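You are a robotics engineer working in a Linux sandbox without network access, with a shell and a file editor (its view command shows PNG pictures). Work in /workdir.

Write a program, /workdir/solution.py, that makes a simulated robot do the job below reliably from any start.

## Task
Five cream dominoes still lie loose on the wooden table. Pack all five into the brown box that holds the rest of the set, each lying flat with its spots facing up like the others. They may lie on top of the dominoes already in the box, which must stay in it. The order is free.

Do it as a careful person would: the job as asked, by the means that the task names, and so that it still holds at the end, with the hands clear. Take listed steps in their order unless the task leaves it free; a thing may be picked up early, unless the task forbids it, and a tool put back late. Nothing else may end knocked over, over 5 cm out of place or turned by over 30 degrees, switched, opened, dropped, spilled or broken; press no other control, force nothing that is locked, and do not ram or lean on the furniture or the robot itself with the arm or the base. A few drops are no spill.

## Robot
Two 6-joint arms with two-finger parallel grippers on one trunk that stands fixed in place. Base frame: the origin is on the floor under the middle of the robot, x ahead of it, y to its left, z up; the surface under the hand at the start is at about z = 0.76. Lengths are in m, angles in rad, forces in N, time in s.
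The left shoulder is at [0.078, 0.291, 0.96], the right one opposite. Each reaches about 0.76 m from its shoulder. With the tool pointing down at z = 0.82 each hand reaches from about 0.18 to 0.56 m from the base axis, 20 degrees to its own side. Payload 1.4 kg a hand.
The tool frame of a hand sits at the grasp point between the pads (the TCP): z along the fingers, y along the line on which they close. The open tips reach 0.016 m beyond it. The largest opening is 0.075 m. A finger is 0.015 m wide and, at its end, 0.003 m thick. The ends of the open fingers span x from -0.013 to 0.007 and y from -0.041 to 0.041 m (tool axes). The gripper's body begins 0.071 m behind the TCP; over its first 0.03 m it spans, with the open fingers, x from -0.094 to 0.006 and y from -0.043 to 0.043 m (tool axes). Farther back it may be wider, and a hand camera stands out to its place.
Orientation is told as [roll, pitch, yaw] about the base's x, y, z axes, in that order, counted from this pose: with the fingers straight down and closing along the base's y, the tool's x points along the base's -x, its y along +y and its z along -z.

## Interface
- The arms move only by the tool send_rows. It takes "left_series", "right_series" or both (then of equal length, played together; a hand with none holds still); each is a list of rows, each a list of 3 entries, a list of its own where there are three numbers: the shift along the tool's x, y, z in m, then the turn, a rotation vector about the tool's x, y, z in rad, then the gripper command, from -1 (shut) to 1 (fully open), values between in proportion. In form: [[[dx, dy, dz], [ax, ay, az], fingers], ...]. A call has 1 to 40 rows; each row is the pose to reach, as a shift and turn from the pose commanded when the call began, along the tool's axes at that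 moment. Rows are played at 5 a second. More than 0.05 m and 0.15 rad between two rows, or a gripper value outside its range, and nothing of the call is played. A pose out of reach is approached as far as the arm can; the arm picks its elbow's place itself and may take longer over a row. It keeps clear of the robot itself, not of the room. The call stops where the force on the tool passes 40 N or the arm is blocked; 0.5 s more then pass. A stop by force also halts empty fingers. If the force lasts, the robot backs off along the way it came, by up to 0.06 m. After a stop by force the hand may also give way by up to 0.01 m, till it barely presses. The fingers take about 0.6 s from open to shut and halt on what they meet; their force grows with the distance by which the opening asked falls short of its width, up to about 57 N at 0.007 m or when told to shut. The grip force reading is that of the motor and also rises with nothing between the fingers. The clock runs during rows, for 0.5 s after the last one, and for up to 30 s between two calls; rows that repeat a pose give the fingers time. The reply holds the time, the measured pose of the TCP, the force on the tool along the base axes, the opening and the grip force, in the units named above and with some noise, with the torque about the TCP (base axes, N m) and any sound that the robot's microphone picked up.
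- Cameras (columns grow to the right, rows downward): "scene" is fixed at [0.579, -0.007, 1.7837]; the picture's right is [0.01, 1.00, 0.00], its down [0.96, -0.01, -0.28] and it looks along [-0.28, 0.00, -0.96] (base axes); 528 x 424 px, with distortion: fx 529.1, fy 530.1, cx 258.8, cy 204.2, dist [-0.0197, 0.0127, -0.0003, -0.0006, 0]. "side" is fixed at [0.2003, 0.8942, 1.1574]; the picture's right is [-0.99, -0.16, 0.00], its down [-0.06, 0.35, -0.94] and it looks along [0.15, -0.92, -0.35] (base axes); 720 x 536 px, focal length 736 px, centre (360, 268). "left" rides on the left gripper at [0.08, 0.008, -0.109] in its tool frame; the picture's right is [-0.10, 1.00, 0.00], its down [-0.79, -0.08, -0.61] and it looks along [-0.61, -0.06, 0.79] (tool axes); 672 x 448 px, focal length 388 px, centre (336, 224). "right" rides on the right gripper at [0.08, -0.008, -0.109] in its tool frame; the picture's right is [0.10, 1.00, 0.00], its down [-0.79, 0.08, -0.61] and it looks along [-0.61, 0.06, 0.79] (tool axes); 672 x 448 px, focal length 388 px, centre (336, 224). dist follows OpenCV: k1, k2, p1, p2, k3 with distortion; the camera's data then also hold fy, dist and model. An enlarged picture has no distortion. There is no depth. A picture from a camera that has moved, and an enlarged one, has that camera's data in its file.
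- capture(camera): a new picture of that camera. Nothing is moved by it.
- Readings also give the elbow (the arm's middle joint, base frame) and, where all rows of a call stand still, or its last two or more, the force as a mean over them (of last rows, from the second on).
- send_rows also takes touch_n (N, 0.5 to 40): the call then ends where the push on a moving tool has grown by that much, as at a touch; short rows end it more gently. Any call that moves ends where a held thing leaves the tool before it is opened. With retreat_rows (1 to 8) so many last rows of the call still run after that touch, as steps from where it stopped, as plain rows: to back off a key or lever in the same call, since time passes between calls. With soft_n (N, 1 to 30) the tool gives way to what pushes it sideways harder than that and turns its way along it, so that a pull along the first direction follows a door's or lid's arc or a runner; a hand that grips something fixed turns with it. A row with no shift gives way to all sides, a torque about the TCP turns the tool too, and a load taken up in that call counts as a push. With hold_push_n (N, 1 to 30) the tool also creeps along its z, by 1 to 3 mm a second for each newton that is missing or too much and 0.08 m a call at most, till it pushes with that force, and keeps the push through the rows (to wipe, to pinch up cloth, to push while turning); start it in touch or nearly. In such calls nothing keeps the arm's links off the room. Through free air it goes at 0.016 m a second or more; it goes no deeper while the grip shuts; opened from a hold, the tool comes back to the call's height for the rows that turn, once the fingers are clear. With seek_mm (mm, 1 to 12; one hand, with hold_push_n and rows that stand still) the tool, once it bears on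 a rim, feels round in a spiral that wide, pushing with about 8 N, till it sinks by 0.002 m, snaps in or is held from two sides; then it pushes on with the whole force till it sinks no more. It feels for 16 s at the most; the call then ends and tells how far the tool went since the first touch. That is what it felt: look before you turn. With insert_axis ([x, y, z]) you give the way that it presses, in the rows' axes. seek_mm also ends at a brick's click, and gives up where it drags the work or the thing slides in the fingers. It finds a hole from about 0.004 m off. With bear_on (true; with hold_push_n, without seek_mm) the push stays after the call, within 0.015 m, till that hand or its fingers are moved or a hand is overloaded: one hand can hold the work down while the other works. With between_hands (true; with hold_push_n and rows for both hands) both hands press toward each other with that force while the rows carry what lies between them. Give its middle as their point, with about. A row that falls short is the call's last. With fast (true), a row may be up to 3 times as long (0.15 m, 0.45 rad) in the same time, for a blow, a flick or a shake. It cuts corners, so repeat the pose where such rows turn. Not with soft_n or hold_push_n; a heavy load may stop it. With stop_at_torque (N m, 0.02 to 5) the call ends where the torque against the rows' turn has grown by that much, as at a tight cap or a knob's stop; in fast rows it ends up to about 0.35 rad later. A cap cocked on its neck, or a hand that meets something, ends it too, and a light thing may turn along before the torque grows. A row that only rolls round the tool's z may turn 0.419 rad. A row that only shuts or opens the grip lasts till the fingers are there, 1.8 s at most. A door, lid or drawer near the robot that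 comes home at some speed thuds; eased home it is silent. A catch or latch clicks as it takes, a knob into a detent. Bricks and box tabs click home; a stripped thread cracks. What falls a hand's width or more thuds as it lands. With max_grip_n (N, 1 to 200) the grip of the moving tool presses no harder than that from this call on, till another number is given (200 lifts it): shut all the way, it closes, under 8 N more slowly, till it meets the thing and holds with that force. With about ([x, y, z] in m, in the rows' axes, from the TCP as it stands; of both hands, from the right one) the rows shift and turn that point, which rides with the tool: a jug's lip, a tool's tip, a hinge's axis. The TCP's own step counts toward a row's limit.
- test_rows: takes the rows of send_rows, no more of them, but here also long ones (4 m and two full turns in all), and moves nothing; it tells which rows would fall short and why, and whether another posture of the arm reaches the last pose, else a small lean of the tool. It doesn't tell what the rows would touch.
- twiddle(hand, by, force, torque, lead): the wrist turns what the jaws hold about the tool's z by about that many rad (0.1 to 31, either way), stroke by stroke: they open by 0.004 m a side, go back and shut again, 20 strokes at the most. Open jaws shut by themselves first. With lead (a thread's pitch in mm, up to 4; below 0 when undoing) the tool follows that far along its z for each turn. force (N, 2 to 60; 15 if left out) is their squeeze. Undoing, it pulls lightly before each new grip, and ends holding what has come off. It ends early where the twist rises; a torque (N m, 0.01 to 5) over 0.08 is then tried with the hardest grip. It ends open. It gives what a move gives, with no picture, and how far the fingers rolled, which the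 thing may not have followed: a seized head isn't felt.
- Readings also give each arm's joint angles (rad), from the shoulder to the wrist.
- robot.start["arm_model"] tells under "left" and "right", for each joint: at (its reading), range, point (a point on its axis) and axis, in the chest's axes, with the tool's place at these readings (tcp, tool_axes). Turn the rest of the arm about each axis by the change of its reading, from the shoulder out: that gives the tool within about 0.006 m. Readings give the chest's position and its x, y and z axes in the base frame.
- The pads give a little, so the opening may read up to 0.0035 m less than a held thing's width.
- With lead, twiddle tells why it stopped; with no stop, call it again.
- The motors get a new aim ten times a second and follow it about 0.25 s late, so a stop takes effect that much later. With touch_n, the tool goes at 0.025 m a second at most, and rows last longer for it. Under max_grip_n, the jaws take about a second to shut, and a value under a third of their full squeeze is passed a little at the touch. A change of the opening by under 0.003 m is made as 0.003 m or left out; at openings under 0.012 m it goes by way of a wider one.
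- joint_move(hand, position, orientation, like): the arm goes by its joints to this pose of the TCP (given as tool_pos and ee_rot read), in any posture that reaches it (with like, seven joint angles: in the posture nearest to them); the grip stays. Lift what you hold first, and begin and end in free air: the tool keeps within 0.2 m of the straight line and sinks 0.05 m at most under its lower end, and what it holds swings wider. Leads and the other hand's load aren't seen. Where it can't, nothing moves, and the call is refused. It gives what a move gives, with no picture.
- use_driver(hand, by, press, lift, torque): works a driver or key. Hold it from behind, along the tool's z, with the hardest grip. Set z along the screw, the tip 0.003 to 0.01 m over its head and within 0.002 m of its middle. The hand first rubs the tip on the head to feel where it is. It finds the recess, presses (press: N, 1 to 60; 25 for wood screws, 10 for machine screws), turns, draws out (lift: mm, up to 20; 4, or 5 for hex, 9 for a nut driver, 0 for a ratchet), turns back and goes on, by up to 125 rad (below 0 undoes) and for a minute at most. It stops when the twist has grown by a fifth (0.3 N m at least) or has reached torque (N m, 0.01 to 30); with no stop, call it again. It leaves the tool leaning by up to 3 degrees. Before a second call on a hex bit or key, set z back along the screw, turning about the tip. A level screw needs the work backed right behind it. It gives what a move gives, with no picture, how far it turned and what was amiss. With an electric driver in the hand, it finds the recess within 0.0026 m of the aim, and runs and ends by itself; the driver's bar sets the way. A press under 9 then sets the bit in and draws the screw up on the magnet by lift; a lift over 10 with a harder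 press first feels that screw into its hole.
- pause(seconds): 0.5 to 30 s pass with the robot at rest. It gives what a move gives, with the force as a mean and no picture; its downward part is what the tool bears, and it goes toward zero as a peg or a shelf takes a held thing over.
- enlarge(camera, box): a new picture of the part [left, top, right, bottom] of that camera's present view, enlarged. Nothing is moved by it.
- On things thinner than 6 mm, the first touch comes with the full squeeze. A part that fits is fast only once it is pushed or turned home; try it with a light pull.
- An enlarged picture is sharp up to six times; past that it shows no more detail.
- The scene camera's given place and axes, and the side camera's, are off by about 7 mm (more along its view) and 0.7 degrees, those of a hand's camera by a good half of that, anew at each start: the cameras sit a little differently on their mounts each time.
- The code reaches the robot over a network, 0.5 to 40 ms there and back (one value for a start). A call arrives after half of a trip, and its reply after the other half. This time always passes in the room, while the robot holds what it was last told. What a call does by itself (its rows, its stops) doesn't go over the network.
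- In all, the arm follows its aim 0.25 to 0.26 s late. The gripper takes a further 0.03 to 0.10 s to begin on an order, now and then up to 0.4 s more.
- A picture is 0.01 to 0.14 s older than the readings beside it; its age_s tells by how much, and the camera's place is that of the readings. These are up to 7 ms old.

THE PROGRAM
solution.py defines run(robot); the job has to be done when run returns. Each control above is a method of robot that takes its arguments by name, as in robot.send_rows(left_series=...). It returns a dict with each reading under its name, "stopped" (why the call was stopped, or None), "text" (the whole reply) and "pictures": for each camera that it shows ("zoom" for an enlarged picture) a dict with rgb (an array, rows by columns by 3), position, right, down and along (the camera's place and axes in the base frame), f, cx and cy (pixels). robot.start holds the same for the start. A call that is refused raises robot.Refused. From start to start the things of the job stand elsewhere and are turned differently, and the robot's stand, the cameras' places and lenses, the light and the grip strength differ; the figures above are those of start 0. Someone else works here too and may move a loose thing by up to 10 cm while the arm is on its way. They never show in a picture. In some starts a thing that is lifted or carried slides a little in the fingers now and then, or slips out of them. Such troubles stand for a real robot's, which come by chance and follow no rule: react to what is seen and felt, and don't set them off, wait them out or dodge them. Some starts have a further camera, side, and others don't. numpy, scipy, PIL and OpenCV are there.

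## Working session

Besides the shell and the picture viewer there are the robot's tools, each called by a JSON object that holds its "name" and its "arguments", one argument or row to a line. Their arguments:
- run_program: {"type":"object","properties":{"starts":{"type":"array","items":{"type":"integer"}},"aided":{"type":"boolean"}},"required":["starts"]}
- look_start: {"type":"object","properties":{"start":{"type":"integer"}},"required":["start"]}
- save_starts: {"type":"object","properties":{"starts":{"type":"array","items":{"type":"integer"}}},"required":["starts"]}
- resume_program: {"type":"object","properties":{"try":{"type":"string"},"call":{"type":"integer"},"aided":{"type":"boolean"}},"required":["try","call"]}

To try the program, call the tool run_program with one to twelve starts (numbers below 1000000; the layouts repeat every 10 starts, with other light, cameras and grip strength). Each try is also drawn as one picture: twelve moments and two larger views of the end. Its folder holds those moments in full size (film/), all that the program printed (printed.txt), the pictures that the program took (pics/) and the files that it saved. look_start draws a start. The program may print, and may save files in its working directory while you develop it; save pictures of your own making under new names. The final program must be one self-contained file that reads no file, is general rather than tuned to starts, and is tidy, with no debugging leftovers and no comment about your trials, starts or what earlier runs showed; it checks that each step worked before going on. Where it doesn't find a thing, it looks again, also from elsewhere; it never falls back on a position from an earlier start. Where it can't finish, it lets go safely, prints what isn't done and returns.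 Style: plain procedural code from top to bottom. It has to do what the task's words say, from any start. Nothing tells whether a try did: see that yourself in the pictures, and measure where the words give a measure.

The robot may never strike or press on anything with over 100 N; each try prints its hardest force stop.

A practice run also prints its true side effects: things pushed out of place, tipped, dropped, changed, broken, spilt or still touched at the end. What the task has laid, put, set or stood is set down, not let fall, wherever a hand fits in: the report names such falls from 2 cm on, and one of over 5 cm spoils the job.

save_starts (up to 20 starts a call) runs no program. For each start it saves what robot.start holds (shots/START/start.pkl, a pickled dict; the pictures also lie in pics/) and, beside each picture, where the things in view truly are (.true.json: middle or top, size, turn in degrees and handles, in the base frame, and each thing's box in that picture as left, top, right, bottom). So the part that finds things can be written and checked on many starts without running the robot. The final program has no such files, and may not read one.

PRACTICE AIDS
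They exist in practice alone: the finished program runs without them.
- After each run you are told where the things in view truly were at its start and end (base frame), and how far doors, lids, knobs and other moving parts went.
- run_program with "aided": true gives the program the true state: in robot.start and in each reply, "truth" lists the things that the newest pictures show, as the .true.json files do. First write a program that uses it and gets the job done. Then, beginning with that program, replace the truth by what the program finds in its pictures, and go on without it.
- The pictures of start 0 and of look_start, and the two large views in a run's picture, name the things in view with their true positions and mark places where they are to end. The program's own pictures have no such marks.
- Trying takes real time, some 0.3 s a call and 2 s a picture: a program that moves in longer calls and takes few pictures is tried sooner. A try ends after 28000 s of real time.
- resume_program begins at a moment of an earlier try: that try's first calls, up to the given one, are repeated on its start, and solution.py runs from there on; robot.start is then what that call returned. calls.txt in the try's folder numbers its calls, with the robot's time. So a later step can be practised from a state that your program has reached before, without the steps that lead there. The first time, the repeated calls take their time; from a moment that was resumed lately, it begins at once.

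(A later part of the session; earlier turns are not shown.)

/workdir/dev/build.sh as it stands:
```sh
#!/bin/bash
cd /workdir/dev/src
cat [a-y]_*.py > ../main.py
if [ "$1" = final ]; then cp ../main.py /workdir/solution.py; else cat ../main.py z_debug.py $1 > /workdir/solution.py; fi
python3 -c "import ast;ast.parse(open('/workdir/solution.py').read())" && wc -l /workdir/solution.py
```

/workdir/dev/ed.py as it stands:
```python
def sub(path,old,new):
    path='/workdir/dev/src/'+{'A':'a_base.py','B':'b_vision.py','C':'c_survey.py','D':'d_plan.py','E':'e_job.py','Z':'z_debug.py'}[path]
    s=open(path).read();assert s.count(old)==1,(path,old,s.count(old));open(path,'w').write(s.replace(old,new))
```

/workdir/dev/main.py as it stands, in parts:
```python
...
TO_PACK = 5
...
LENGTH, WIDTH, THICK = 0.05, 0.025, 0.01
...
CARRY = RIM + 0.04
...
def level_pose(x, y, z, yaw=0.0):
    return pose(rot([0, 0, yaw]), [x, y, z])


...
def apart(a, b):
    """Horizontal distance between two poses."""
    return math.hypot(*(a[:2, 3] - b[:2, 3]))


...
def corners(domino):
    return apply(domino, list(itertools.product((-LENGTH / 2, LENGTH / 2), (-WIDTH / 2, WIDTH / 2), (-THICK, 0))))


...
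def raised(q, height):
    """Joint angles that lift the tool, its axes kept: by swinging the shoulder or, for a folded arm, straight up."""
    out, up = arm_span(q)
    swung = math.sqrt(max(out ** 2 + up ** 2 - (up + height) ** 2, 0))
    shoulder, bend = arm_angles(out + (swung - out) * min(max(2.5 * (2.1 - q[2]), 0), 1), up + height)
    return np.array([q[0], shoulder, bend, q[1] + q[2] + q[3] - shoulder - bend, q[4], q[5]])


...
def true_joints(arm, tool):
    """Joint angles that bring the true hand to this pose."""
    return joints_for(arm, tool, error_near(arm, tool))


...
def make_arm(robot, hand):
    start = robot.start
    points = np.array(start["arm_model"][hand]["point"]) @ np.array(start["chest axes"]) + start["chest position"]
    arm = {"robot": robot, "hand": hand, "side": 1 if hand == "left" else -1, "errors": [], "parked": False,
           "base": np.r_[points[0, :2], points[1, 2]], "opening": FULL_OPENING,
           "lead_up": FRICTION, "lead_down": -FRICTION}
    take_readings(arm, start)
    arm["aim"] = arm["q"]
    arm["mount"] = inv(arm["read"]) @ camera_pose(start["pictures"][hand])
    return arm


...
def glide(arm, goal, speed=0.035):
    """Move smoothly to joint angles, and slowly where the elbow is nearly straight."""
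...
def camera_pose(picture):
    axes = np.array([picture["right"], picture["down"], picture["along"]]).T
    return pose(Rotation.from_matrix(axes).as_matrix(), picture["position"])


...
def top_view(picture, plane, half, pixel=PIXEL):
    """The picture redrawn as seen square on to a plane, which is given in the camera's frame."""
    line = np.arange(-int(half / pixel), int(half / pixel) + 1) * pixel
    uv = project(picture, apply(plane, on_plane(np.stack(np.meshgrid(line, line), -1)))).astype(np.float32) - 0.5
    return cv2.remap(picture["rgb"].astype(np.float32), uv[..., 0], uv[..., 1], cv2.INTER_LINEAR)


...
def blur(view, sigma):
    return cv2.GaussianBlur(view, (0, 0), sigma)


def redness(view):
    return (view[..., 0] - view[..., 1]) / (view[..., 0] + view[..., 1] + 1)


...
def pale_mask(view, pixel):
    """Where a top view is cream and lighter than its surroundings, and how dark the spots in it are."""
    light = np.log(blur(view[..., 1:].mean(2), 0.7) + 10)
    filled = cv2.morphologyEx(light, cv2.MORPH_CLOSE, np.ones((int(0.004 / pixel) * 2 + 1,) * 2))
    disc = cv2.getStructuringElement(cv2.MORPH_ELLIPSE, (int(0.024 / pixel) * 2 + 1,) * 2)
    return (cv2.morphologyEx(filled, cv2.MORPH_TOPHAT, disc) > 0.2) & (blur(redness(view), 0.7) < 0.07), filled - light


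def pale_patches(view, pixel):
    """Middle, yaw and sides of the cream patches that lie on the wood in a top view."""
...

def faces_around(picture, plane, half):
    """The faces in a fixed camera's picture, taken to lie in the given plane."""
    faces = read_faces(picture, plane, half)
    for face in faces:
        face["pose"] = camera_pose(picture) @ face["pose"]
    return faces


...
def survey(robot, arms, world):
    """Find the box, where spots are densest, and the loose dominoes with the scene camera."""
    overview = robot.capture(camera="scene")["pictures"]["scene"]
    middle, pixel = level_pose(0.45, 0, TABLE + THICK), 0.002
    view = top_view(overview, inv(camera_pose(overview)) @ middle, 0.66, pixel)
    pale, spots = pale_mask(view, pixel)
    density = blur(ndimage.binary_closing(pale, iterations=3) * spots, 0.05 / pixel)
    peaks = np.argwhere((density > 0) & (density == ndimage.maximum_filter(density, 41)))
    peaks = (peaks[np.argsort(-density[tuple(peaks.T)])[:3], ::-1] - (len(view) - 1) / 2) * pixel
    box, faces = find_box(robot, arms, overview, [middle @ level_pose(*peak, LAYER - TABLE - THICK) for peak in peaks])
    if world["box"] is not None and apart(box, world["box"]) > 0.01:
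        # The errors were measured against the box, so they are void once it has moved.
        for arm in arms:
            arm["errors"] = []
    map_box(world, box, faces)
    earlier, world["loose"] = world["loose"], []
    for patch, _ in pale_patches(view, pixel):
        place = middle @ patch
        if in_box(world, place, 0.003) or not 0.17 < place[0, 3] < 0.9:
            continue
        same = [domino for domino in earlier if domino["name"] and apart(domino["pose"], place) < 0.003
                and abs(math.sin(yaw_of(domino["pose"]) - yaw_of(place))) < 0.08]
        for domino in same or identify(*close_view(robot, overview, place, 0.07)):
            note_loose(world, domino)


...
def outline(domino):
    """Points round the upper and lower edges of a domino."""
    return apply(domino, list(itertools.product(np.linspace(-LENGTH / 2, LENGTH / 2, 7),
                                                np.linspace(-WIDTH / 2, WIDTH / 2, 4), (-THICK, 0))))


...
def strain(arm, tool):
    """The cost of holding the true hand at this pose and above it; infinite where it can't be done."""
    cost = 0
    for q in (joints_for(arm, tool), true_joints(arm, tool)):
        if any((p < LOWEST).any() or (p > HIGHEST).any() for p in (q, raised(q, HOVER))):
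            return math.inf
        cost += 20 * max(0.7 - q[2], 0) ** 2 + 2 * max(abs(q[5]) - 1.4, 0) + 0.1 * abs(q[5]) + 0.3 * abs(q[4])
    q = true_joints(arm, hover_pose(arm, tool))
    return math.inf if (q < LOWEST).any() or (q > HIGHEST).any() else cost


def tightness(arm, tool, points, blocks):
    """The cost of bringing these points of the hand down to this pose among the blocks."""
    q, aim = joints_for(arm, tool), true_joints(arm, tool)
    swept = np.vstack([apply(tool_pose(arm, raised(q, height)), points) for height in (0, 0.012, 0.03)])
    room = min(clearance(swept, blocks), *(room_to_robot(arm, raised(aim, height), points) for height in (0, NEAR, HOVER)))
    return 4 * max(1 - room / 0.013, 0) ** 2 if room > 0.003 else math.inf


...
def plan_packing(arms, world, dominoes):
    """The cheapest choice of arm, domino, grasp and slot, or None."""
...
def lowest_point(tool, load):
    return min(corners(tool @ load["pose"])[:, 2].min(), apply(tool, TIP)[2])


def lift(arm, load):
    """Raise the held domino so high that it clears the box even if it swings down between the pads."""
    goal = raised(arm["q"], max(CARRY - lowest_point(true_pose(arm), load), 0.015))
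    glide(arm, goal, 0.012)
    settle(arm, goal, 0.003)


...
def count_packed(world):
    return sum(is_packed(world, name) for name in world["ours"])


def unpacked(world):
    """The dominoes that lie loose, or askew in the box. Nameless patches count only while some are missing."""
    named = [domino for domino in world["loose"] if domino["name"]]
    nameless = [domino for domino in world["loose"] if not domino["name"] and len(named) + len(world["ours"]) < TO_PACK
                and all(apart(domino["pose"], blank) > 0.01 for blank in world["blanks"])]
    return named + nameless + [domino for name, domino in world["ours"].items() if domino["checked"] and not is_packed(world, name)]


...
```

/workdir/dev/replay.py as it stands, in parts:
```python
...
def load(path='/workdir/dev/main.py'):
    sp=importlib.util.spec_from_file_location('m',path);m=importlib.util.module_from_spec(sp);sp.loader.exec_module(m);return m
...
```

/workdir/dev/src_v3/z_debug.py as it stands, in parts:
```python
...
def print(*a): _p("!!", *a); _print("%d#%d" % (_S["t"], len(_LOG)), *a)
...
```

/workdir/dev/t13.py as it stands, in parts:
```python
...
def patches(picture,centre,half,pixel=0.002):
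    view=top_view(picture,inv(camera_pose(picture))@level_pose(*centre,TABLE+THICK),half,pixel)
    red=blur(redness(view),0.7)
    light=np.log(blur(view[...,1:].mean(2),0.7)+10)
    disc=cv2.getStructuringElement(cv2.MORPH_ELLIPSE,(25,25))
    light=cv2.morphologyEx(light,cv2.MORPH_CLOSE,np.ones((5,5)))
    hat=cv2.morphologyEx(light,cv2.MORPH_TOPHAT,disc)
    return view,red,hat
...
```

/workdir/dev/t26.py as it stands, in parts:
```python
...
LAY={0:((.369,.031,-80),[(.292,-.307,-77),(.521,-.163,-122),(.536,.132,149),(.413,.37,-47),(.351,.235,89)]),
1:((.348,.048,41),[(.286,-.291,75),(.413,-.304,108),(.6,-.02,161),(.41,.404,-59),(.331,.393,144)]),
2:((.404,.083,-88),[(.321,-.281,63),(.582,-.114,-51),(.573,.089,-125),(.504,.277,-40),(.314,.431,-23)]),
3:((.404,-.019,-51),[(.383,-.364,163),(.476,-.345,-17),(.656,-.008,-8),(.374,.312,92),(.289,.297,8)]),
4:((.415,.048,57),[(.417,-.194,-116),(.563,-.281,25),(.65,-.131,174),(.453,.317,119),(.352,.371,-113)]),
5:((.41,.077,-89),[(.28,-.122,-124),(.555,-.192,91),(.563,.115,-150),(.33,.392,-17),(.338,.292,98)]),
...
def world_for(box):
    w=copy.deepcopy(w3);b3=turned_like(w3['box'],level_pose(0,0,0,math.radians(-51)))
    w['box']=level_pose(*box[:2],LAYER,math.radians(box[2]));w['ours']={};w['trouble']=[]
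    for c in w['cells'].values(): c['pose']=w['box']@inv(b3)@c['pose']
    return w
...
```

View /workdir/dev/a.png

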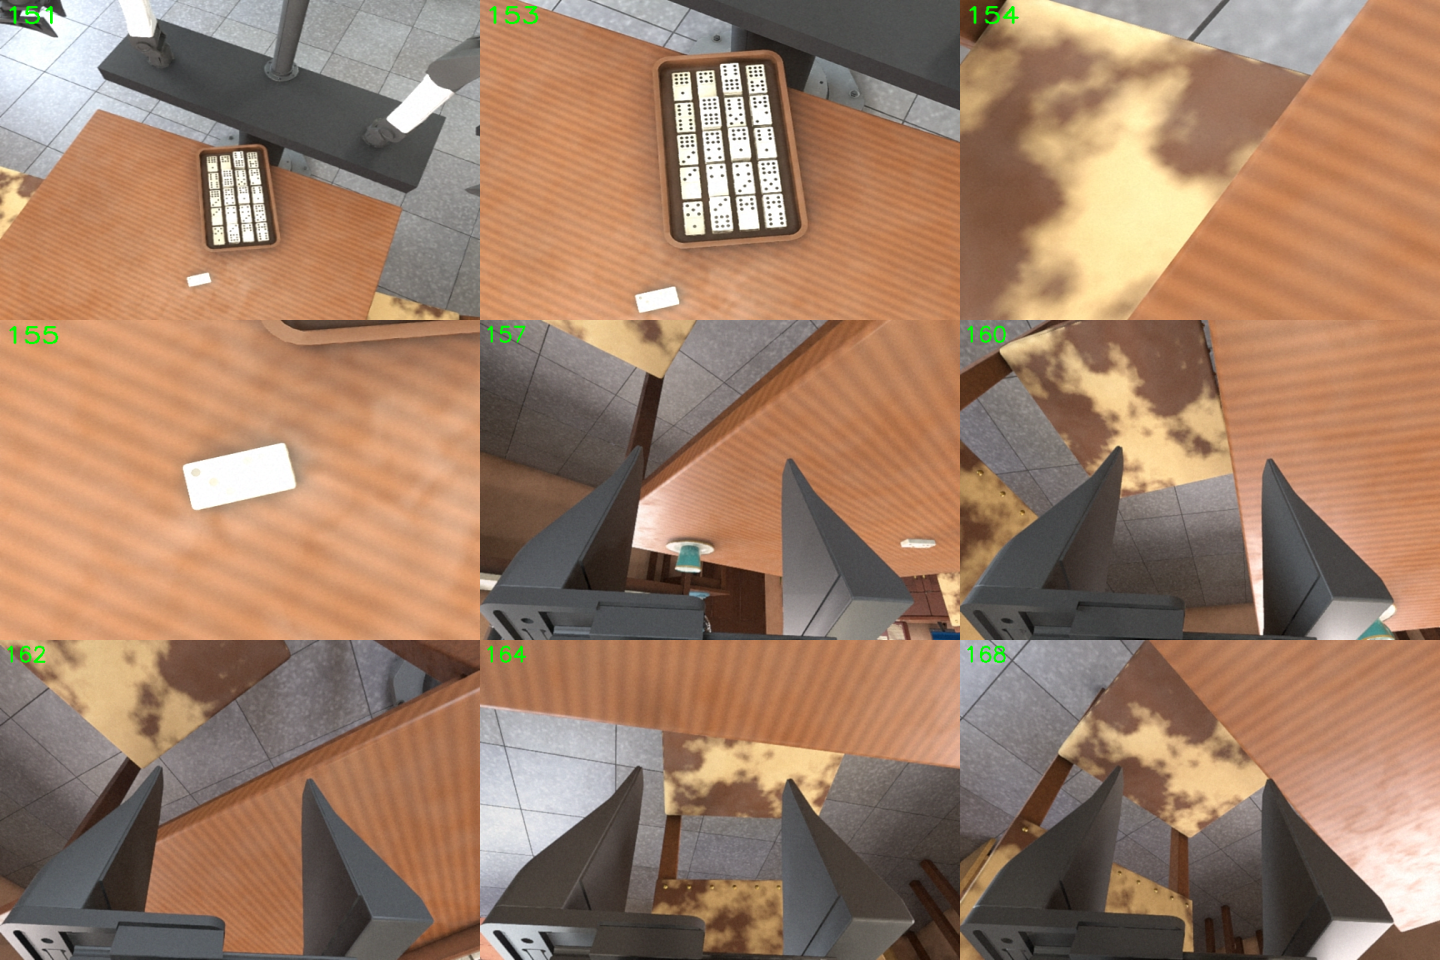

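```bash
cd /workdir/dev && cat > t33.py <<'E'
import pickle,glob,sys,json,os
from main import *
from t26 import LAY
seen=set();out=[]
for f in sorted(glob.glob('../runs/0*/reads.pkl')):
    run=f.split('/')[2]
    if int(run[:3])<14 or not os.path.exists(f.replace('reads','log')): continue
    R=pickle.load(open(f,'rb'));R=[r for r in R if r[1] in('faces_around','identify') and r[3]==0.07]
    if not R: continue
    L=pickle.load(open(f.replace('reads','log'),'rb'))[1];n=int(run.split('start')[1])
    for k,c,plane,half in R:
        pic=L[k-1][2]['pictures'].get('zoom')
        if pic is None: continue
        place=camera_pose(pic)@plane;key=(n,*np.round(place[:2,3]/0.01))
        if key in seen: continue
        seen.add(key);out.append((run,k,pic,plane))
pickle.dump(out,open('ident.pkl','wb'));print(len(out))
E
python3 t33.py; cat > t34.py <<'E'
import pickle
from main import *
rows=[]
for run,k,pic,plane in pickle.load(open('ident.pkl','rb')):
    place=camera_pose(pic)@plane;pixel=0.001
    named=bool([f for f in faces_around(pic,plane,0.07) if apart(f['pose'],place)<0.04])
    view=top_view(pic,plane,0.07,pixel)
    labels,count=ndimage.label(ndimage.binary_opening(pale_mask(view,pixel)[0],iterations=2));wood=blur(redness(view),1.0)>0.07
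    got=False
    for l in range(1,count+1):
        patch=labels==l
        if not 2e-4<patch.sum()*pixel**2<4e-3: continue
        d=ndimage.distance_transform_edt(~patch)*pixel;w=wood[(d>0.005)&(d<0.015)].mean()
        m,s,a=cv2.minAreaRect(cv2.findNonZero(patch.astype(np.uint8)));s=(np.sort(s)[::-1]+1)*pixel
        if w>0.4 and np.hypot(m[0]-70,m[1]-70)<20 and abs(s[0]-LENGTH)<0.009 and s[1]<WIDTH+0.009:
            got=True;rows.append((named,run,k,place[:2,3].round(2),patch.sum()*pixel**2/s.prod(),w,s))
    if named and not got: print('named, no patch',run,k,place[:2,3].round(2))
N=[r for r in rows if r[0]];print(len(N),'fill',np.percentile([r[4] for r in N],[0,1,5,50]).round(2),'wood',np.percentile([r[5] for r in N],[0,1,5,50]).round(2),'w',np.percentile([r[6][1] for r in N],[0,1,50,100]).round(3))
for r in rows:
    if not r[0]: print(r[1],r[2],r[3],'fill %.2f wood %.2f'%r[4:6],r[6].round(3))
E
python3 t34.py
```

```text
374
named, no patch 015_start28 20 [0.32 0.26]
named, no patch 015_start29 381 [0.2  0.25]
named, no patch 015_start29 481 [0.21 0.24]
named, no patch 019_start35 62 [ 0.46 -0.06]
261 fill [0.56 0.62 0.72 0.95] wood [0.75 0.79 0.93 1.  ] w [0.023 0.024 0.026 0.029]
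014_start14 24 [ 0.27 -0.  ] fill 0.55 wood 0.42 [0.044 0.025]
015_start21 19 [ 0.59 -0.02] fill 0.99 wood 1.00 [0.05  0.025]
015_start23 20 [ 0.65 -0.  ] fill 0.99 wood 1.00 [0.05  0.025]
015_start23 125 [ 0.66 -0.  ] fill 0.99 wood 1.00 [0.05  0.025]
015_start29 18 [ 0.22 -0.07] fill 0.63 wood 0.53 [0.053 0.028]
018_start21 118 [ 0.59 -0.03] fill 0.96 wood 1.00 [0.05  0.025]
019_start30 23 [0.18 0.37] fill 0.61 wood 0.45 [0.048 0.019]
019_start31 19 [ 0.56 -0.45] fill 0.58 wood 0.79 [0.046 0.03 ]
019_start32 23 [ 0.28 -0.06] fill 0.45 wood 0.44 [0.057 0.025]
019_start32 169 [ 0.28 -0.07] fill 0.48 wood 0.45 [0.056 0.024]
019_start33 20 [ 0.65 -0.01] fill 0.98 wood 1.00 [0.05  0.025]
023_start40 57 [0.22 0.11] fill 0.54 wood 0.45 [0.057 0.016]
023_start45 20 [ 0.7 -0.5] fill 0.55 wood 0.94 [0.041 0.025]
023_start45 48 [ 0.7  -0.51] fill 0.52 wood 0.94 [0.042 0.025]
023_start48 23 [0.25 0.27] fill 0.56 wood 0.75 [0.046 0.026]
023_start48 25 [0.29 0.5 ] fill 0.64 wood 0.74 [0.047 0.019]
023_start48 64 [0.3 0.5] fill 0.62 wood 0.74 [0.046 0.021]
023_start48 145 [ 0.42 -0.41] fill 0.88 wood 1.00 [0.047 0.007]
023_start48 147 [0.24 0.27] fill 0.51 wood 0.75 [0.049 0.029]
030_start51 20 [ 0.61 -0.02] fill 0.99 wood 1.00 [0.049 0.025]
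030_start56 21 [ 0.6  -0.09] fill 0.94 wood 1.00 [0.051 0.027]
030_start57 18 [ 0.6  -0.43] fill 0.52 wood 0.80 [0.043 0.027]
030_start57 21 [0.6 0.1] fill 0.98 wood 1.00 [0.051 0.025]
030_start57 60 [ 0.59 -0.43] fill 0.52 wood 0.80 [0.043 0.027]
```

```bash
cd /workdir/dev && cat > e2.py <<'E'
from ed import sub
sub('C','''    """Middle, yaw and sides of the cream patches that lie on the wood in a top view."""''',
'''    """The cream patches that lie on the wood in a top view: their poses, and whether they have a domino's outline."""''')
sub('C','''            patches.append((level_pose(*(np.array(middle) - (len(view) - 1) / 2) * pixel, 0, yaw),
                            (np.sort(sides)[::-1] + 1) * pixel))
''','''            sides = (np.sort(sides)[::-1] + 1) * pixel
            shaped = (np.abs(sides - [LENGTH, WIDTH]) < 0.009).all() and patch.sum() * pixel ** 2 > 0.78 * sides.prod()
            patches.append((level_pose(*(np.array(middle) - (len(view) - 1) / 2) * pixel, 0, yaw), shaped))
''')
sub('C','''    return [{"name": None, "pose": place @ patch} for patch, sides in pale_patches(top_view(picture, plane, 0.07, 0.001), 0.001)
            if math.hypot(*patch[:2, 3]) < 0.02 and abs(sides[0] - LENGTH) < 0.009 and sides[1] < WIDTH + 0.009]
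''','''    patches = pale_patches(top_view(picture, plane, 0.07, 0.001), 0.001)
    return [{"name": None, "pose": place @ patch} for patch, shaped in patches if shaped and math.hypot(*patch[:2, 3]) < 0.02]
''')
E
python3 e2.py && ./build.sh && cat > t35.py <<'E'
import main,sys
from t26 import *
rng=np.random.default_rng(1)
w=world_for((.42,.0,80));bad=[];n=0
for it in range(int(sys.argv[1])):
    off=rng.normal(0,0.008,2)
    for a in arms: a['errors']=[(np.eye(4),np.r_[off+rng.normal(0,.005,2),rng.normal(0,.004),rng.normal(0,.04,3)])]
    while True:
        d=(rng.uniform(.22,.28),rng.uniform(.2,.42),rng.uniform(-180,180));P=level_pose(d[0]+off[0],d[1]+off[1],.77,math.radians(d[2]))
        if corners(P)[:,0].min()-off[0]>0.21: break
    w['loose']=[{'name':(9,9),'pose':P}]
    j=plan_packing(arms,w,w['loose'])
    if j is None: bad.append(np.round(d,3).tolist())
print(len(bad),bad[:12])
E
python3 t35.py 150; cp main.py main_keep.py; sed -i 's/for height in (0, NEAR, HOVER)))/for height in (0, NEAR)))/' main.py; python3 t35.py 150;  sed -i 's/for p in (q, raised(q, HOVER)))/for p in (q, raised(q, NEAR)))/' main.py; python3 t35.py 150; cp main_keep.py main.py
```

```text
1324 /workdir/solution.py
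0 []
0 []
0 []
```

```bash
cd /workdir/dev && cat > e3.py <<'E'
from ed import sub
sub('E','''    lift(arm, load)
    goal = raised(true_joints(arm, tool), floor - lowest_point(tool, load))
    glide(arm, raised(goal, CARRY + THICK - floor), 0.03)
''','''    goal = raised(true_joints(arm, tool), floor - lowest_point(tool, load))
    with contextlib.suppress(FellShort):
        lift(arm, load)
    with contextlib.suppress(FellShort):
        glide(arm, raised(goal, CARRY - floor), 0.03)
''')
sub('E','''def run(robot):
''','''def report(world):
    missing = TO_PACK - count_packed(world)
    if missing <= 0:
        print("All five dominoes are packed.")
        return
    print(f"Not done: {missing} of the {TO_PACK} dominoes not seen lying flat, spots up, in the box.")
    for domino in unpacked(world):
        print(f"The domino {domino['name']} was last seen at {domino['pose'][:2, 3].round(2)}.")


def run(robot):
''')
sub('E','''    packed = count_packed(world)
    print("All five dominoes are packed." if packed >= TO_PACK else f"Not done: only {packed} of {TO_PACK} dominoes are seen packed.")
''','''    report(world)
''')
E
python3 e3.py && ./build.sh
```

```text
1335 /workdir/solution.py
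```

{"name": "run_program", "arguments": {
  "starts": [60,61,62,63,64,65,66,67,68,69,73,74]
}}

```text
start 60: the program ran to its end; ended at 391 s after 219 calls; force stops 0; side effects: none; picture: runs/031_start60/film.png
truly, at the start (base frame, m): double nine domino middle [0.292, -0.307, 0.765], turned -77.0 degrees; domino box top [0.369, 0.031, 0.764], turned -80.0 degrees; nine six domino middle [0.521, -0.163, 0.765], turned -122.0 degrees; six three domino middle [0.536, 0.132, 0.765], turned 149.0 degrees; eight three domino middle [0.413, 0.37, 0.765], turned -47.0 degrees; eight one domino middle [0.351, 0.235, 0.765], turned 89.0 degrees; seven blank domino middle [0.334, 0.134, 0.779], turned -80.0 degrees; double five domino middle [0.367, 0.14, 0.779], turned -80.0 degrees; seven six domino middle [0.3, 0.128, 0.779], turned -80.0 degrees; four two domino middle [0.334, 0.134, 0.769], turned -80.0 degrees; double one domino middle [0.368, 0.14, 0.769], turned -80.0 degrees; nine two domino middle [0.301, 0.128, 0.769], turned -80.0 degrees; five one domino middle [0.401, 0.146, 0.769], turned -80.0 degrees; nine seven domino middle [0.337, -0.084, 0.779], turned -80.0 degrees; nine four domino middle [0.371, -0.079, 0.779], turned -80.0 degrees; double seven domino middle [0.337, -0.084, 0.769], turned -80.0 degrees
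truly, at the end (base frame, m): double nine domino middle [0.371, -0.08, 0.789], turned 100.0 degrees; domino box top [0.369, 0.031, 0.764], turned -80.0 degrees; nine six domino middle [0.396, -0.018, 0.789], turned -80.0 degrees; six three domino middle [0.343, 0.082, 0.789], turned 100.0 degrees; eight three domino middle [0.368, 0.139, 0.789], turned -80.0 degrees; eight one domino middle [0.328, -0.033, 0.789], turned 100.0 degrees
192#116 Setback: the domino has gone
390#219 All five dominoes are packed.

start 61: the program ran to its end; ended at 297 s after 200 calls; force stops 0; side effects: none; picture: runs/031_start61/film.png
truly, at the start (base frame, m): double nine domino middle [0.286, -0.291, 0.765], turned 75.0 degrees; domino box top [0.348, 0.048, 0.764], turned 41.0 degrees; nine six domino middle [0.413, -0.304, 0.765], turned 108.0 degrees; six three domino middle [0.6, -0.02, 0.765], turned 161.0 degrees; eight three domino middle [0.41, 0.404, 0.765], turned -59.0 degrees; eight one domino middle [0.331, 0.393, 0.765], turned 144.0 degrees; seven six domino middle [0.301, -0.061, 0.779], turned 41.0 degrees; eight five domino middle [0.341, -0.026, 0.779], turned 41.0 degrees; seven blank domino middle [0.278, -0.035, 0.779], turned 41.0 degrees; nine two domino middle [0.3, -0.061, 0.769], turned 41.0 degrees; four three domino middle [0.318, -0.001, 0.779], turned 41.0 degrees; double four domino middle [0.341, -0.026, 0.769], turned 41.0 degrees; four two domino middle [0.278, -0.036, 0.769], turned 41.0 degrees; eight two domino middle [0.318, -0.001, 0.769], turned 41.0 degrees; double five domino middle [0.256, -0.011, 0.779], turned 41.0 degrees; six one domino middle [0.382, 0.009, 0.779], turned 41.0 degrees
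truly, at the end (base frame, m): double nine domino middle [0.358, 0.036, 0.789], turned 41.0 degrees; domino box top [0.348, 0.048, 0.764], turned 41.0 degrees; nine six domino middle [0.295, 0.025, 0.789], turned -139.0 degrees; six three domino middle [0.342, -0.025, 0.789], turned -139.0 degrees; eight three domino middle [0.375, 0.098, 0.789], turned 41.0 degrees; eight one domino middle [0.44, 0.108, 0.789], turned -139.0 degrees
295#200 All five dominoes are packed.

start 62: the program ran to its end; ended at 308 s after 183 calls; force stops 0; side effects: none; picture: runs/031_start62/film.png
truly, at the start (base frame, m): double nine domino middle [0.321, -0.281, 0.765], turned 63.0 degrees; domino box top [0.404, 0.083, 0.764], turned -88.0 degrees; nine six domino middle [0.582, -0.114, 0.765], turned -51.0 degrees; six three domino middle [0.573, 0.089, 0.765], turned -125.0 degrees; eight three domino middle [0.504, 0.277, 0.765], turned -40.0 degrees; eight one domino middle [0.314, 0.431, 0.765], turned -23.0 degrees; nine seven domino middle [0.357, -0.027, 0.779], turned -88.0 degrees; double seven domino middle [0.357, -0.026, 0.769], turned -88.0 degrees; seven two domino middle [0.355, 0.027, 0.779], turned -88.0 degrees; nine eight domino middle [0.355, 0.028, 0.769], turned -88.0 degrees; nine four domino middle [0.391, -0.026, 0.779], turned -88.0 degrees; seven six domino middle [0.349, 0.189, 0.779], turned -88.0 degrees; eight six domino middle [0.391, -0.026, 0.769], turned -88.0 degrees; six five domino middle [0.389, 0.029, 0.779], turned -88.0 degrees; six one domino middle [0.353, 0.082, 0.779], turned -88.0 degrees; seven blank domino middle [0.384, 0.19, 0.779], turned -88.0 degrees
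truly, at the end (base frame, m): double nine domino middle [0.39, -0.025, 0.789], turned 92.0 degrees; domino box top [0.404, 0.083, 0.764], turned -88.0 degrees; nine six domino middle [0.356, 0.026, 0.789], turned -89.0 degrees; six three domino middle [0.351, 0.137, 0.789], turned -88.0 degrees; eight three domino middle [0.418, 0.136, 0.789], turned -88.0 degrees; eight one domino middle [0.424, 0.029, 0.789], turned -88.0 degrees; seven six domino middle [0.349, 0.189, 0.779], turned -88.0 degrees; nine two domino middle [0.35, 0.189, 0.769], turned -88.0 degrees; seven blank domino middle [0.384, 0.19, 0.779], turned -88.0 degrees; four two domino middle [0.383, 0.19, 0.769], turned -88.0 degrees
61#35 Setback: the domino has gone
308#183 All five dominoes are packed.

start 63: the program ran to its end; ended at 313 s after 220 calls; force stops 0; side effects: none; picture: runs/031_start63/film.png
truly, at the start (base frame, m): double nine domino middle [0.383, -0.364, 0.765], turned 163.0 degrees; domino box top [0.404, -0.019, 0.764], turned -51.0 degrees; nine six domino middle [0.476, -0.345, 0.765], turned -17.0 degrees; six three domino middle [0.656, -0.008, 0.765], turned -8.0 degrees; eight three domino middle [0.374, 0.312, 0.765], turned 92.0 degrees; eight one domino middle [0.289, 0.297, 0.765], turned 8.0 degrees; double five domino middle [0.349, 0.075, 0.779], turned -51.0 degrees; seven blank domino middle [0.323, 0.054, 0.779], turned -51.0 degrees; double one domino middle [0.349, 0.076, 0.769], turned -51.0 degrees; five one domino middle [0.375, 0.097, 0.769], turned -51.0 degrees; four two domino middle [0.323, 0.054, 0.769], turned -51.0 degrees; seven six domino middle [0.296, 0.032, 0.779], turned -51.0 degrees; nine two domino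 middle [0.297, 0.033, 0.769], turned -51.0 degrees; four blank domino middle [0.383, 0.034, 0.779], turned -51.0 degrees; four three domino middle [0.356, 0.012, 0.779], turned -51.0 degrees; five four domino middle [0.383, 0.033, 0.769], turned -51.0 degrees
truly, at the end (base frame, m): double nine domino middle [0.451, -0.049, 0.789], turned 129.0 degrees; domino box top [0.404, -0.019, 0.764], turned -51.0 degrees; nine six domino middle [0.458, -0.114, 0.789], turned -51.0 degrees; six three domino middle [0.391, -0.03, 0.789], turned -51.0 degrees; eight three domino middle [0.324, 0.053, 0.789], turned 129.0 degrees; eight one domino middle [0.382, 0.034, 0.789], turned -51.0 degrees
313#220 All five dominoes are packed.

start 64: the program ran to its end; ended at 309 s after 192 calls; force stops 0; side effects: none; picture: runs/031_start64/film.png
truly, at the start (base frame, m): double nine domino middle [0.417, -0.194, 0.765], turned -116.0 degrees; domino box top [0.415, 0.048, 0.764], turned 57.0 degrees; nine six domino middle [0.563, -0.281, 0.765], turned 25.0 degrees; six three domino middle [0.65, -0.131, 0.765], turned 174.0 degrees; eight three domino middle [0.453, 0.317, 0.765], turned 119.0 degrees; eight one domino middle [0.352, 0.371, 0.765], turned -113.0 degrees; seven blank domino middle [0.371, -0.051, 0.779], turned 57.0 degrees; double five domino middle [0.343, -0.034, 0.779], turned 57.0 degrees; double six domino middle [0.401, 0.121, 0.769], turned 57.0 degrees; nine three domino middle [0.372, 0.076, 0.769], turned 57.0 degrees; seven six domino middle [0.4, -0.07, 0.779], turned 57.0 degrees; four two domino middle [0.371, -0.052, 0.769], turned 57.0 degrees; double one domino middle [0.342, -0.033, 0.769], turned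 57.0 degrees; double three domino middle [0.43, 0.103, 0.779], turned 57.0 degrees; eight four domino middle [0.401, 0.058, 0.779], turned 57.0 degrees; nine two domino middle [0.399, -0.07, 0.769], turned 57.0 degrees
truly, at the end (base frame, m): double nine domino middle [0.343, -0.032, 0.789], turned -123.0 degrees; domino box top [0.415, 0.048, 0.764], turned 57.0 degrees; nine six domino middle [0.43, 0.041, 0.789], turned 57.0 degrees; six three domino middle [0.427, -0.026, 0.789], turned -122.0 degrees; eight three domino middle [0.428, 0.102, 0.789], turned -123.0 degrees; eight one domino middle [0.489, 0.132, 0.789], turned -123.0 degrees
63#37 Setback: the domino has gone
308#192 All five dominoes are packed.

start 65: the program ran to its end; ended at 388 s after 238 calls; force stops 0; side effects: none; picture: runs/031_start65/film.png
truly, at the start (base frame, m): double nine domino middle [0.28, -0.122, 0.765], turned -124.0 degrees; domino box top [0.41, 0.077, 0.764], turned -89.0 degrees; nine six domino middle [0.555, -0.192, 0.765], turned 91.0 degrees; six three domino middle [0.563, 0.115, 0.765], turned -150.0 degrees; eight three domino middle [0.33, 0.392, 0.765], turned -17.0 degrees; eight one domino middle [0.338, 0.292, 0.765], turned 98.0 degrees; seven six domino middle [0.357, 0.184, 0.779], turned -89.0 degrees; seven blank domino middle [0.392, 0.184, 0.779], turned -89.0 degrees; nine two domino middle [0.358, 0.184, 0.769], turned -89.0 degrees; eight five domino middle [0.358, 0.131, 0.779], turned -89.0 degrees; four two domino middle [0.391, 0.184, 0.769], turned -89.0 degrees; double five domino middle [0.425, 0.185, 0.779], turned -89.0 degrees; four three domino middle [0.392, 0.131, 0.779], turned -89.0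 degrees; double four domino middle [0.358, 0.13, 0.769], turned -89.0 degrees; double one domino middle [0.426, 0.185, 0.769], turned -89.0 degrees; eight two domino middle [0.392, 0.131, 0.769], turned -89.0 degrees
truly, at the end (base frame, m): double nine domino middle [0.395, -0.03, 0.789], turned -89.0 degrees; domino box top [0.41, 0.077, 0.764], turned -89.0 degrees; nine six domino middle [0.429, 0.025, 0.789], turned 91.0 degrees; six three domino middle [0.426, 0.133, 0.789], turned 91.0 degrees; eight three domino middle [0.391, 0.187, 0.789], turned -89.0 degrees; eight one domino middle [0.393, 0.076, 0.789], turned 90.0 degrees
107#65 Setback: the domino has gone
387#238 All five dominoes are packed.

start 66: the program ran to its end; ended at 302 s after 183 calls; force stops 0; side effects: none; picture: runs/031_start66/film.png
truly, at the start (base frame, m): double nine domino middle [0.272, -0.285, 0.765], turned -104.0 degrees; domino box top [0.432, -0.024, 0.764], turned 73.0 degrees; nine six domino middle [0.438, -0.285, 0.765], turned 158.0 degrees; six three domino middle [0.598, -0.09, 0.765], turned 7.0 degrees; eight three domino middle [0.49, 0.248, 0.765], turned 10.0 degrees; eight one domino middle [0.269, 0.323, 0.765], turned 11.0 degrees; double five domino middle [0.385, -0.122, 0.779], turned 73.0 degrees; five one domino middle [0.351, -0.112, 0.769], turned 73.0 degrees; double one domino middle [0.384, -0.122, 0.769], turned 73.0 degrees; seven blank domino middle [0.416, -0.132, 0.779], turned 73.0 degrees; four blank domino middle [0.4, -0.071, 0.779], turned 73.0 degrees; three blank domino middle [0.367, -0.06, 0.769], turned 73.0 degrees; four two domino middle [0.417, -0.132, 0.769], turned 73.0 degrees; five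 four domino middle [0.4, -0.071, 0.769], turned 73.0 degrees; seven six domino middle [0.45, -0.142, 0.779], turned 73.0 degrees; four three domino middle [0.433, -0.081, 0.779], turned 73.0 degrees
truly, at the end (base frame, m): double nine domino middle [0.449, -0.141, 0.789], turned -107.0 degrees; domino box top [0.432, -0.024, 0.764], turned 73.0 degrees; nine six domino middle [0.385, -0.122, 0.789], turned -107.0 degrees; six three domino middle [0.497, 0.015, 0.789], turned 73.0 degrees; eight three domino middle [0.432, 0.031, 0.789], turned -107.0 degrees; eight one domino middle [0.477, 0.075, 0.789], turned -107.0 degrees
301#183 All five dominoes are packed.

start 67: the program ran to its end; ended at 280 s after 184 calls; force stops 0; side effects: none; picture: runs/031_start67/film.png
truly, at the start (base frame, m): double nine domino middle [0.289, -0.164, 0.765], turned -3.0 degrees; domino box top [0.351, 0.069, 0.764], turned -148.0 degrees; nine six domino middle [0.496, -0.177, 0.765], turned 54.0 degrees; six three domino middle [0.593, 0.097, 0.765], turned 131.0 degrees; eight three domino middle [0.367, 0.274, 0.765], turned -2.0 degrees; eight one domino middle [0.384, 0.366, 0.765], turned 155.0 degrees; nine one domino middle [0.286, -0.032, 0.769], turned -148.0 degrees; double six domino middle [0.332, -0.003, 0.769], turned -148.0 degrees; double three domino middle [0.315, 0.026, 0.779], turned -148.0 degrees; eight blank domino middle [0.269, -0.003, 0.769], turned -148.0 degrees; five three domino middle [0.314, 0.026, 0.769], turned -148.0 degrees; nine four domino middle [0.25, 0.026, 0.779], turned -148.0 degrees; nine three domino middle [0.378, 0.026, 0.769], turned -148.0 degrees; six five domino middle [0.296,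 0.055, 0.779], turned -148.0 degrees; eight four domino middle [0.36, 0.054, 0.779], turned -148.0 degrees; eight six domino middle [0.25, 0.026, 0.769], turned -148.0 degrees
truly, at the end (base frame, m): double nine domino middle [0.314, 0.025, 0.789], turned 32.0 degrees; domino box top [0.351, 0.069, 0.764], turned -148.0 degrees; nine six domino middle [0.277, 0.083, 0.789], turned 32.0 degrees; six three domino middle [0.388, 0.111, 0.789], turned -149.0 degrees; eight three domino middle [0.453, 0.11, 0.789], turned 32.0 degrees; eight one domino middle [0.248, 0.025, 0.789], turned -148.0 degrees
280#184 All five dominoes are packed.

start 68: the program ran to its end; ended at 300 s after 180 calls; force stops 0; side effects: none; picture: runs/031_start68/film.png
truly, at the start (base frame, m): double nine domino middle [0.314, -0.221, 0.765], turned -28.0 degrees; domino box top [0.547, 0.048, 0.764], turned 14.0 degrees; nine six domino middle [0.398, -0.294, 0.765], turned -164.0 degrees; six three domino middle [0.568, -0.142, 0.765], turned 169.0 degrees; eight three domino middle [0.478, 0.363, 0.765], turned 102.0 degrees; eight one domino middle [0.322, 0.254, 0.765], turned 124.0 degrees; five one domino middle [0.43, 0.072, 0.769], turned 14.0 degrees; double five domino middle [0.438, 0.039, 0.779], turned 14.0 degrees; double one domino middle [0.438, 0.039, 0.769], turned 14.0 degrees; seven blank domino middle [0.446, 0.007, 0.779], turned 14.0 degrees; four two domino middle [0.446, 0.006, 0.769], turned 14.0 degrees; three blank domino middle [0.483, 0.085, 0.769], turned 14.0 degrees; seven six domino middle [0.454, -0.027, 0.779], turned 14.0 degrees; four blank domino middle [0.49, 0.051, 0.779], turned 14.0 degrees; nine two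 domino middle [0.454, -0.027, 0.769], turned 14.0 degrees; five four domino middle [0.491, 0.052, 0.769], turned 14.0 degrees
truly, at the end (base frame, m): double nine domino middle [0.559, -0.001, 0.789], turned 13.0 degrees; domino box top [0.547, 0.048, 0.764], turned 14.0 degrees; nine six domino middle [0.456, -0.026, 0.789], turned -166.0 degrees; six three domino middle [0.499, 0.018, 0.789], turned -167.0 degrees; eight three domino middle [0.543, 0.065, 0.789], turned -166.0 degrees; eight one domino middle [0.438, 0.039, 0.789], turned -166.0 degrees
300#180 All five dominoes are packed.

start 69: the program ran to its end; ended at 272 s after 186 calls; force stops 0; side effects: none; picture: runs/031_start69/film.png
truly, at the start (base frame, m): double nine domino middle [0.336, -0.395, 0.765], turned 156.0 degrees; domino box top [0.386, 0.016, 0.764], turned 11.0 degrees; nine six domino middle [0.328, -0.303, 0.765], turned 6.0 degrees; six three domino middle [0.532, -0.18, 0.765], turned -67.0 degrees; eight three domino middle [0.519, 0.2, 0.765], turned -136.0 degrees; eight one domino middle [0.24, 0.226, 0.765], turned -122.0 degrees; double five domino middle [0.277, 0.011, 0.779], turned 11.0 degrees; five one domino middle [0.27, 0.045, 0.769], turned 11.0 degrees; four blank domino middle [0.33, 0.022, 0.779], turned 11.0 degrees; double one domino middle [0.277, 0.012, 0.769], turned 11.0 degrees; seven blank domino middle [0.284, -0.022, 0.779], turned 11.0 degrees; three blank domino middle [0.323, 0.056, 0.769], turned 11.0 degrees; five four domino middle [0.33, 0.022, 0.769], turned 11.0 degrees; four three domino middle [0.336, -0.012, 0.779], turned 11.0 degrees; four two domino middle [0.284, -0.022, 0.769], turned 11.0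 degrees; seven six domino middle [0.291, -0.055, 0.779], turned 11.0 degrees
truly, at the end (base frame, m): double nine domino middle [0.277, 0.011, 0.789], turned -169.0 degrees; domino box top [0.386, 0.016, 0.764], turned 11.0 degrees; nine six domino middle [0.383, 0.031, 0.789], turned 11.0 degrees; six three domino middle [0.335, -0.012, 0.789], turned 11.0 degrees; eight three domino middle [0.497, 0.02, 0.789], turned -169.0 degrees; eight one domino middle [0.291, -0.056, 0.789], turned -169.0 degrees
270#186 All five dominoes are packed.

start 73: the program ran to its end; ended at 294 s after 197 calls; force stops 0; side effects: none; picture: runs/031_start73/film.png
truly, at the start (base frame, m): double nine domino middle [0.383, -0.364, 0.765], turned 163.0 degrees; domino box top [0.404, -0.019, 0.764], turned -51.0 degrees; nine six domino middle [0.476, -0.345, 0.765], turned -17.0 degrees; six three domino middle [0.656, -0.008, 0.765], turned -8.0 degrees; eight three domino middle [0.374, 0.312, 0.765], turned 92.0 degrees; eight one domino middle [0.289, 0.297, 0.765], turned 8.0 degrees; double five domino middle [0.349, 0.075, 0.779], turned -51.0 degrees; seven blank domino middle [0.323, 0.054, 0.779], turned -51.0 degrees; double one domino middle [0.349, 0.076, 0.769], turned -51.0 degrees; seven six domino middle [0.296, 0.032, 0.779], turned -51.0 degrees; four two domino middle [0.323, 0.054, 0.769], turned -51.0 degrees; five one domino middle [0.375, 0.097, 0.769], turned -51.0 degrees; nine two domino middle [0.297, 0.033, 0.769], turned -51.0 degrees; four blank domino middle [0.383, 0.034, 0.779], turned -51.0 degrees; four three domino middle [0.356, 0.012, 0.779], turned -51.0 degrees; five four domino middle [0.383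, 0.033, 0.769], turned -51.0 degrees
truly, at the end (base frame, m): double nine domino middle [0.458, -0.113, 0.789], turned 129.0 degrees; domino box top [0.404, -0.019, 0.764], turned -51.0 degrees; nine six domino middle [0.416, -0.008, 0.789], turned -51.0 degrees; six three domino middle [0.401, -0.097, 0.789], turned -51.0 degrees; eight three domino middle [0.356, 0.012, 0.789], turned -51.0 degrees; eight one domino middle [0.349, 0.076, 0.789], turned -51.0 degrees
138#93 Setback: the domino has gone
292#197 All five dominoes are packed.

start 74: the program ran to its end; ended at 333 s after 225 calls; force stops 0; side effects: none; picture: runs/031_start74/film.png
truly, at the start (base frame, m): double nine domino middle [0.417, -0.194, 0.765], turned -116.0 degrees; domino box top [0.415, 0.048, 0.764], turned 57.0 degrees; nine six domino middle [0.563, -0.281, 0.765], turned 25.0 degrees; six three domino middle [0.65, -0.131, 0.765], turned 174.0 degrees; eight three domino middle [0.453, 0.317, 0.765], turned 119.0 degrees; eight one domino middle [0.352, 0.371, 0.765], turned -113.0 degrees; seven blank domino middle [0.371, -0.051, 0.779], turned 57.0 degrees; double five domino middle [0.343, -0.034, 0.779], turned 57.0 degrees; nine three domino middle [0.372, 0.076, 0.769], turned 57.0 degrees; seven six domino middle [0.4, -0.07, 0.779], turned 57.0 degrees; double six domino middle [0.401, 0.121, 0.769], turned 57.0 degrees; four two domino middle [0.371, -0.052, 0.769], turned 57.0 degrees; double one domino middle [0.342, -0.033, 0.769], turned 57.0 degrees; eight four domino middle [0.401, 0.057, 0.779], turned 57.0 degrees; three blank domino middle [0.343, 0.031, 0.769], turned 57.0 degrees; nine two domino middle [0.399, -0.07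, 0.769], turned 57.0 degrees
truly, at the end (base frame, m): double nine domino middle [0.4, -0.007, 0.789], turned -123.0 degrees; domino box top [0.415, 0.048, 0.764], turned 57.0 degrees; nine six domino middle [0.401, 0.058, 0.789], turned 57.0 degrees; six three domino middle [0.488, 0.067, 0.789], turned -123.0 degrees; eight three domino middle [0.488, 0.131, 0.789], turned -123.0 degrees; eight one domino middle [0.341, -0.034, 0.789], turned 57.0 degrees
166#108 Setback: the domino has gone
331#225 All five dominoes are packed.
```

```bash
cd /workdir/dev && cat > t36.py <<'E'
import glob,re,pickle,sys,numpy as np
for f in sorted(sum([glob.glob(f'/workdir/runs/{r}_*/trace.txt') for r in sys.argv[1:]],[])):
    seqs=[];seq=[];T=open(f).read()
    for l in T.splitlines():
        if 'plan_packing' in l and seq: seqs.append(seq);seq=[]
        m=re.search(r'look_at_held (\w+) \[\s*(\S+)\s+(\S+)\s+(\S+)\s*\] pitch (\S+)',l)
        if m: seq.append((m[1]=='True',float(m[5]),float(m[2]),float(m[4])))
    seqs.append(seq);sl=[]
    for s in seqs:
        t=[x for x in s if x[0]]
        if not t: sl.append('unseen')
        elif t[-1][3]-t[0][3]>1: sl.append('%.1fmm/%.0f°'%(t[-1][3]-t[0][3],t[-1][1]-t[0][1]))
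    L=pickle.load(open(f.replace('trace.txt','log.pkl'),'rb'))[1]
    F=[(max(np.linalg.norm(r[h+'_ft_force']) for h in('left','right')),k+1) for k,(n,a,r) in enumerate(L) if isinstance(r,dict) and 'left_ft_force' in r]
    print(f.split('/')[3],'slides',sl,'Fmax %.1f #%d'%max(F),'boxFalse',T.count('look_in_box False'),'unclear',T.count('unclear'),'n5',T.count('n=5'),'cost',max(map(float,re.findall(r'plan_packing .*? c(\d+\.\d)',T))))
E
python3 t36.py 030 031
```

```text
030_start43 slides ['1.6mm/4°'] Fmax 15.7 #190 boxFalse 2 unclear 6 n5 4 cost 8.2
030_start50 slides [] Fmax 8.9 #140 boxFalse 0 unclear 0 n5 2 cost 1.6
030_start51 slides [] Fmax 14.1 #163 boxFalse 0 unclear 4 n5 0 cost 9.4
030_start52 slides ['1.3mm/3°'] Fmax 10.3 #165 boxFalse 0 unclear 0 n5 2 cost 6.7
030_start53 slides ['1.3mm/3°', 'unseen'] Fmax 13.4 #175 boxFalse 0 unclear 4 n5 4 cost 8.7
030_start54 slides ['2.1mm/4°'] Fmax 8.1 #108 boxFalse 0 unclear 4 n5 1 cost 4.3
030_start55 slides [] Fmax 12.7 #156 boxFalse 0 unclear 0 n5 3 cost 3.8
030_start56 slides [] Fmax 11.5 #180 boxFalse 0 unclear 1 n5 1 cost 6.2
030_start57 slides [] Fmax 8.8 #195 boxFalse 1 unclear 3 n5 1 cost 7.0
030_start58 slides [] Fmax 10.3 #93 boxFalse 1 unclear 0 n5 1 cost 5.3
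030_start59 slides ['1.2mm/3°'] Fmax 12.2 #151 boxFalse 0 unclear 0 n5 1 cost 1.9
031_start60 slides ['1.4mm/2°', '3.4mm/6°', '1.3mm/4°'] Fmax 9.9 #79 boxFalse 0 unclear 0 n5 3 cost 1.6
031_start61 slides [] Fmax 16.0 #173 boxFalse 0 unclear 3 n5 3 cost 5.9
031_start62 slides [] Fmax 11.8 #140 boxFalse 0 unclear 1 n5 0 cost 4.4
031_start63 slides [] Fmax 16.5 #184 boxFalse 0 unclear 5 n5 5 cost 10.7
031_start64 slides ['1.3mm/3°'] Fmax 8.2 #131 boxFalse 0 unclear 1 n5 1 cost 4.7
031_start65 slides [] Fmax 10.6 #205 boxFalse 0 unclear 0 n5 4 cost 3.6
031_start66 slides [] Fmax 11.5 #78 boxFalse 0 unclear 1 n5 2 cost 3.3
031_start67 slides [] Fmax 11.0 #162 boxFalse 0 unclear 0 n5 4 cost 2.9
031_start68 slides [] Fmax 12.5 #111 boxFalse 1 unclear 0 n5 1 cost 6.3
031_start69 slides [] Fmax 10.9 #87 boxFalse 0 unclear 0 n5 2 cost 1.7
031_start73 slides ['unseen'] Fmax 9.1 #174 boxFalse 0 unclear 4 n5 0 cost 8.1
031_start74 slides ['1.7mm/3°', '2.5mm/4°'] Fmax 12.0 #158 boxFalse 1 unclear 4 n5 2 cost 5.0
```

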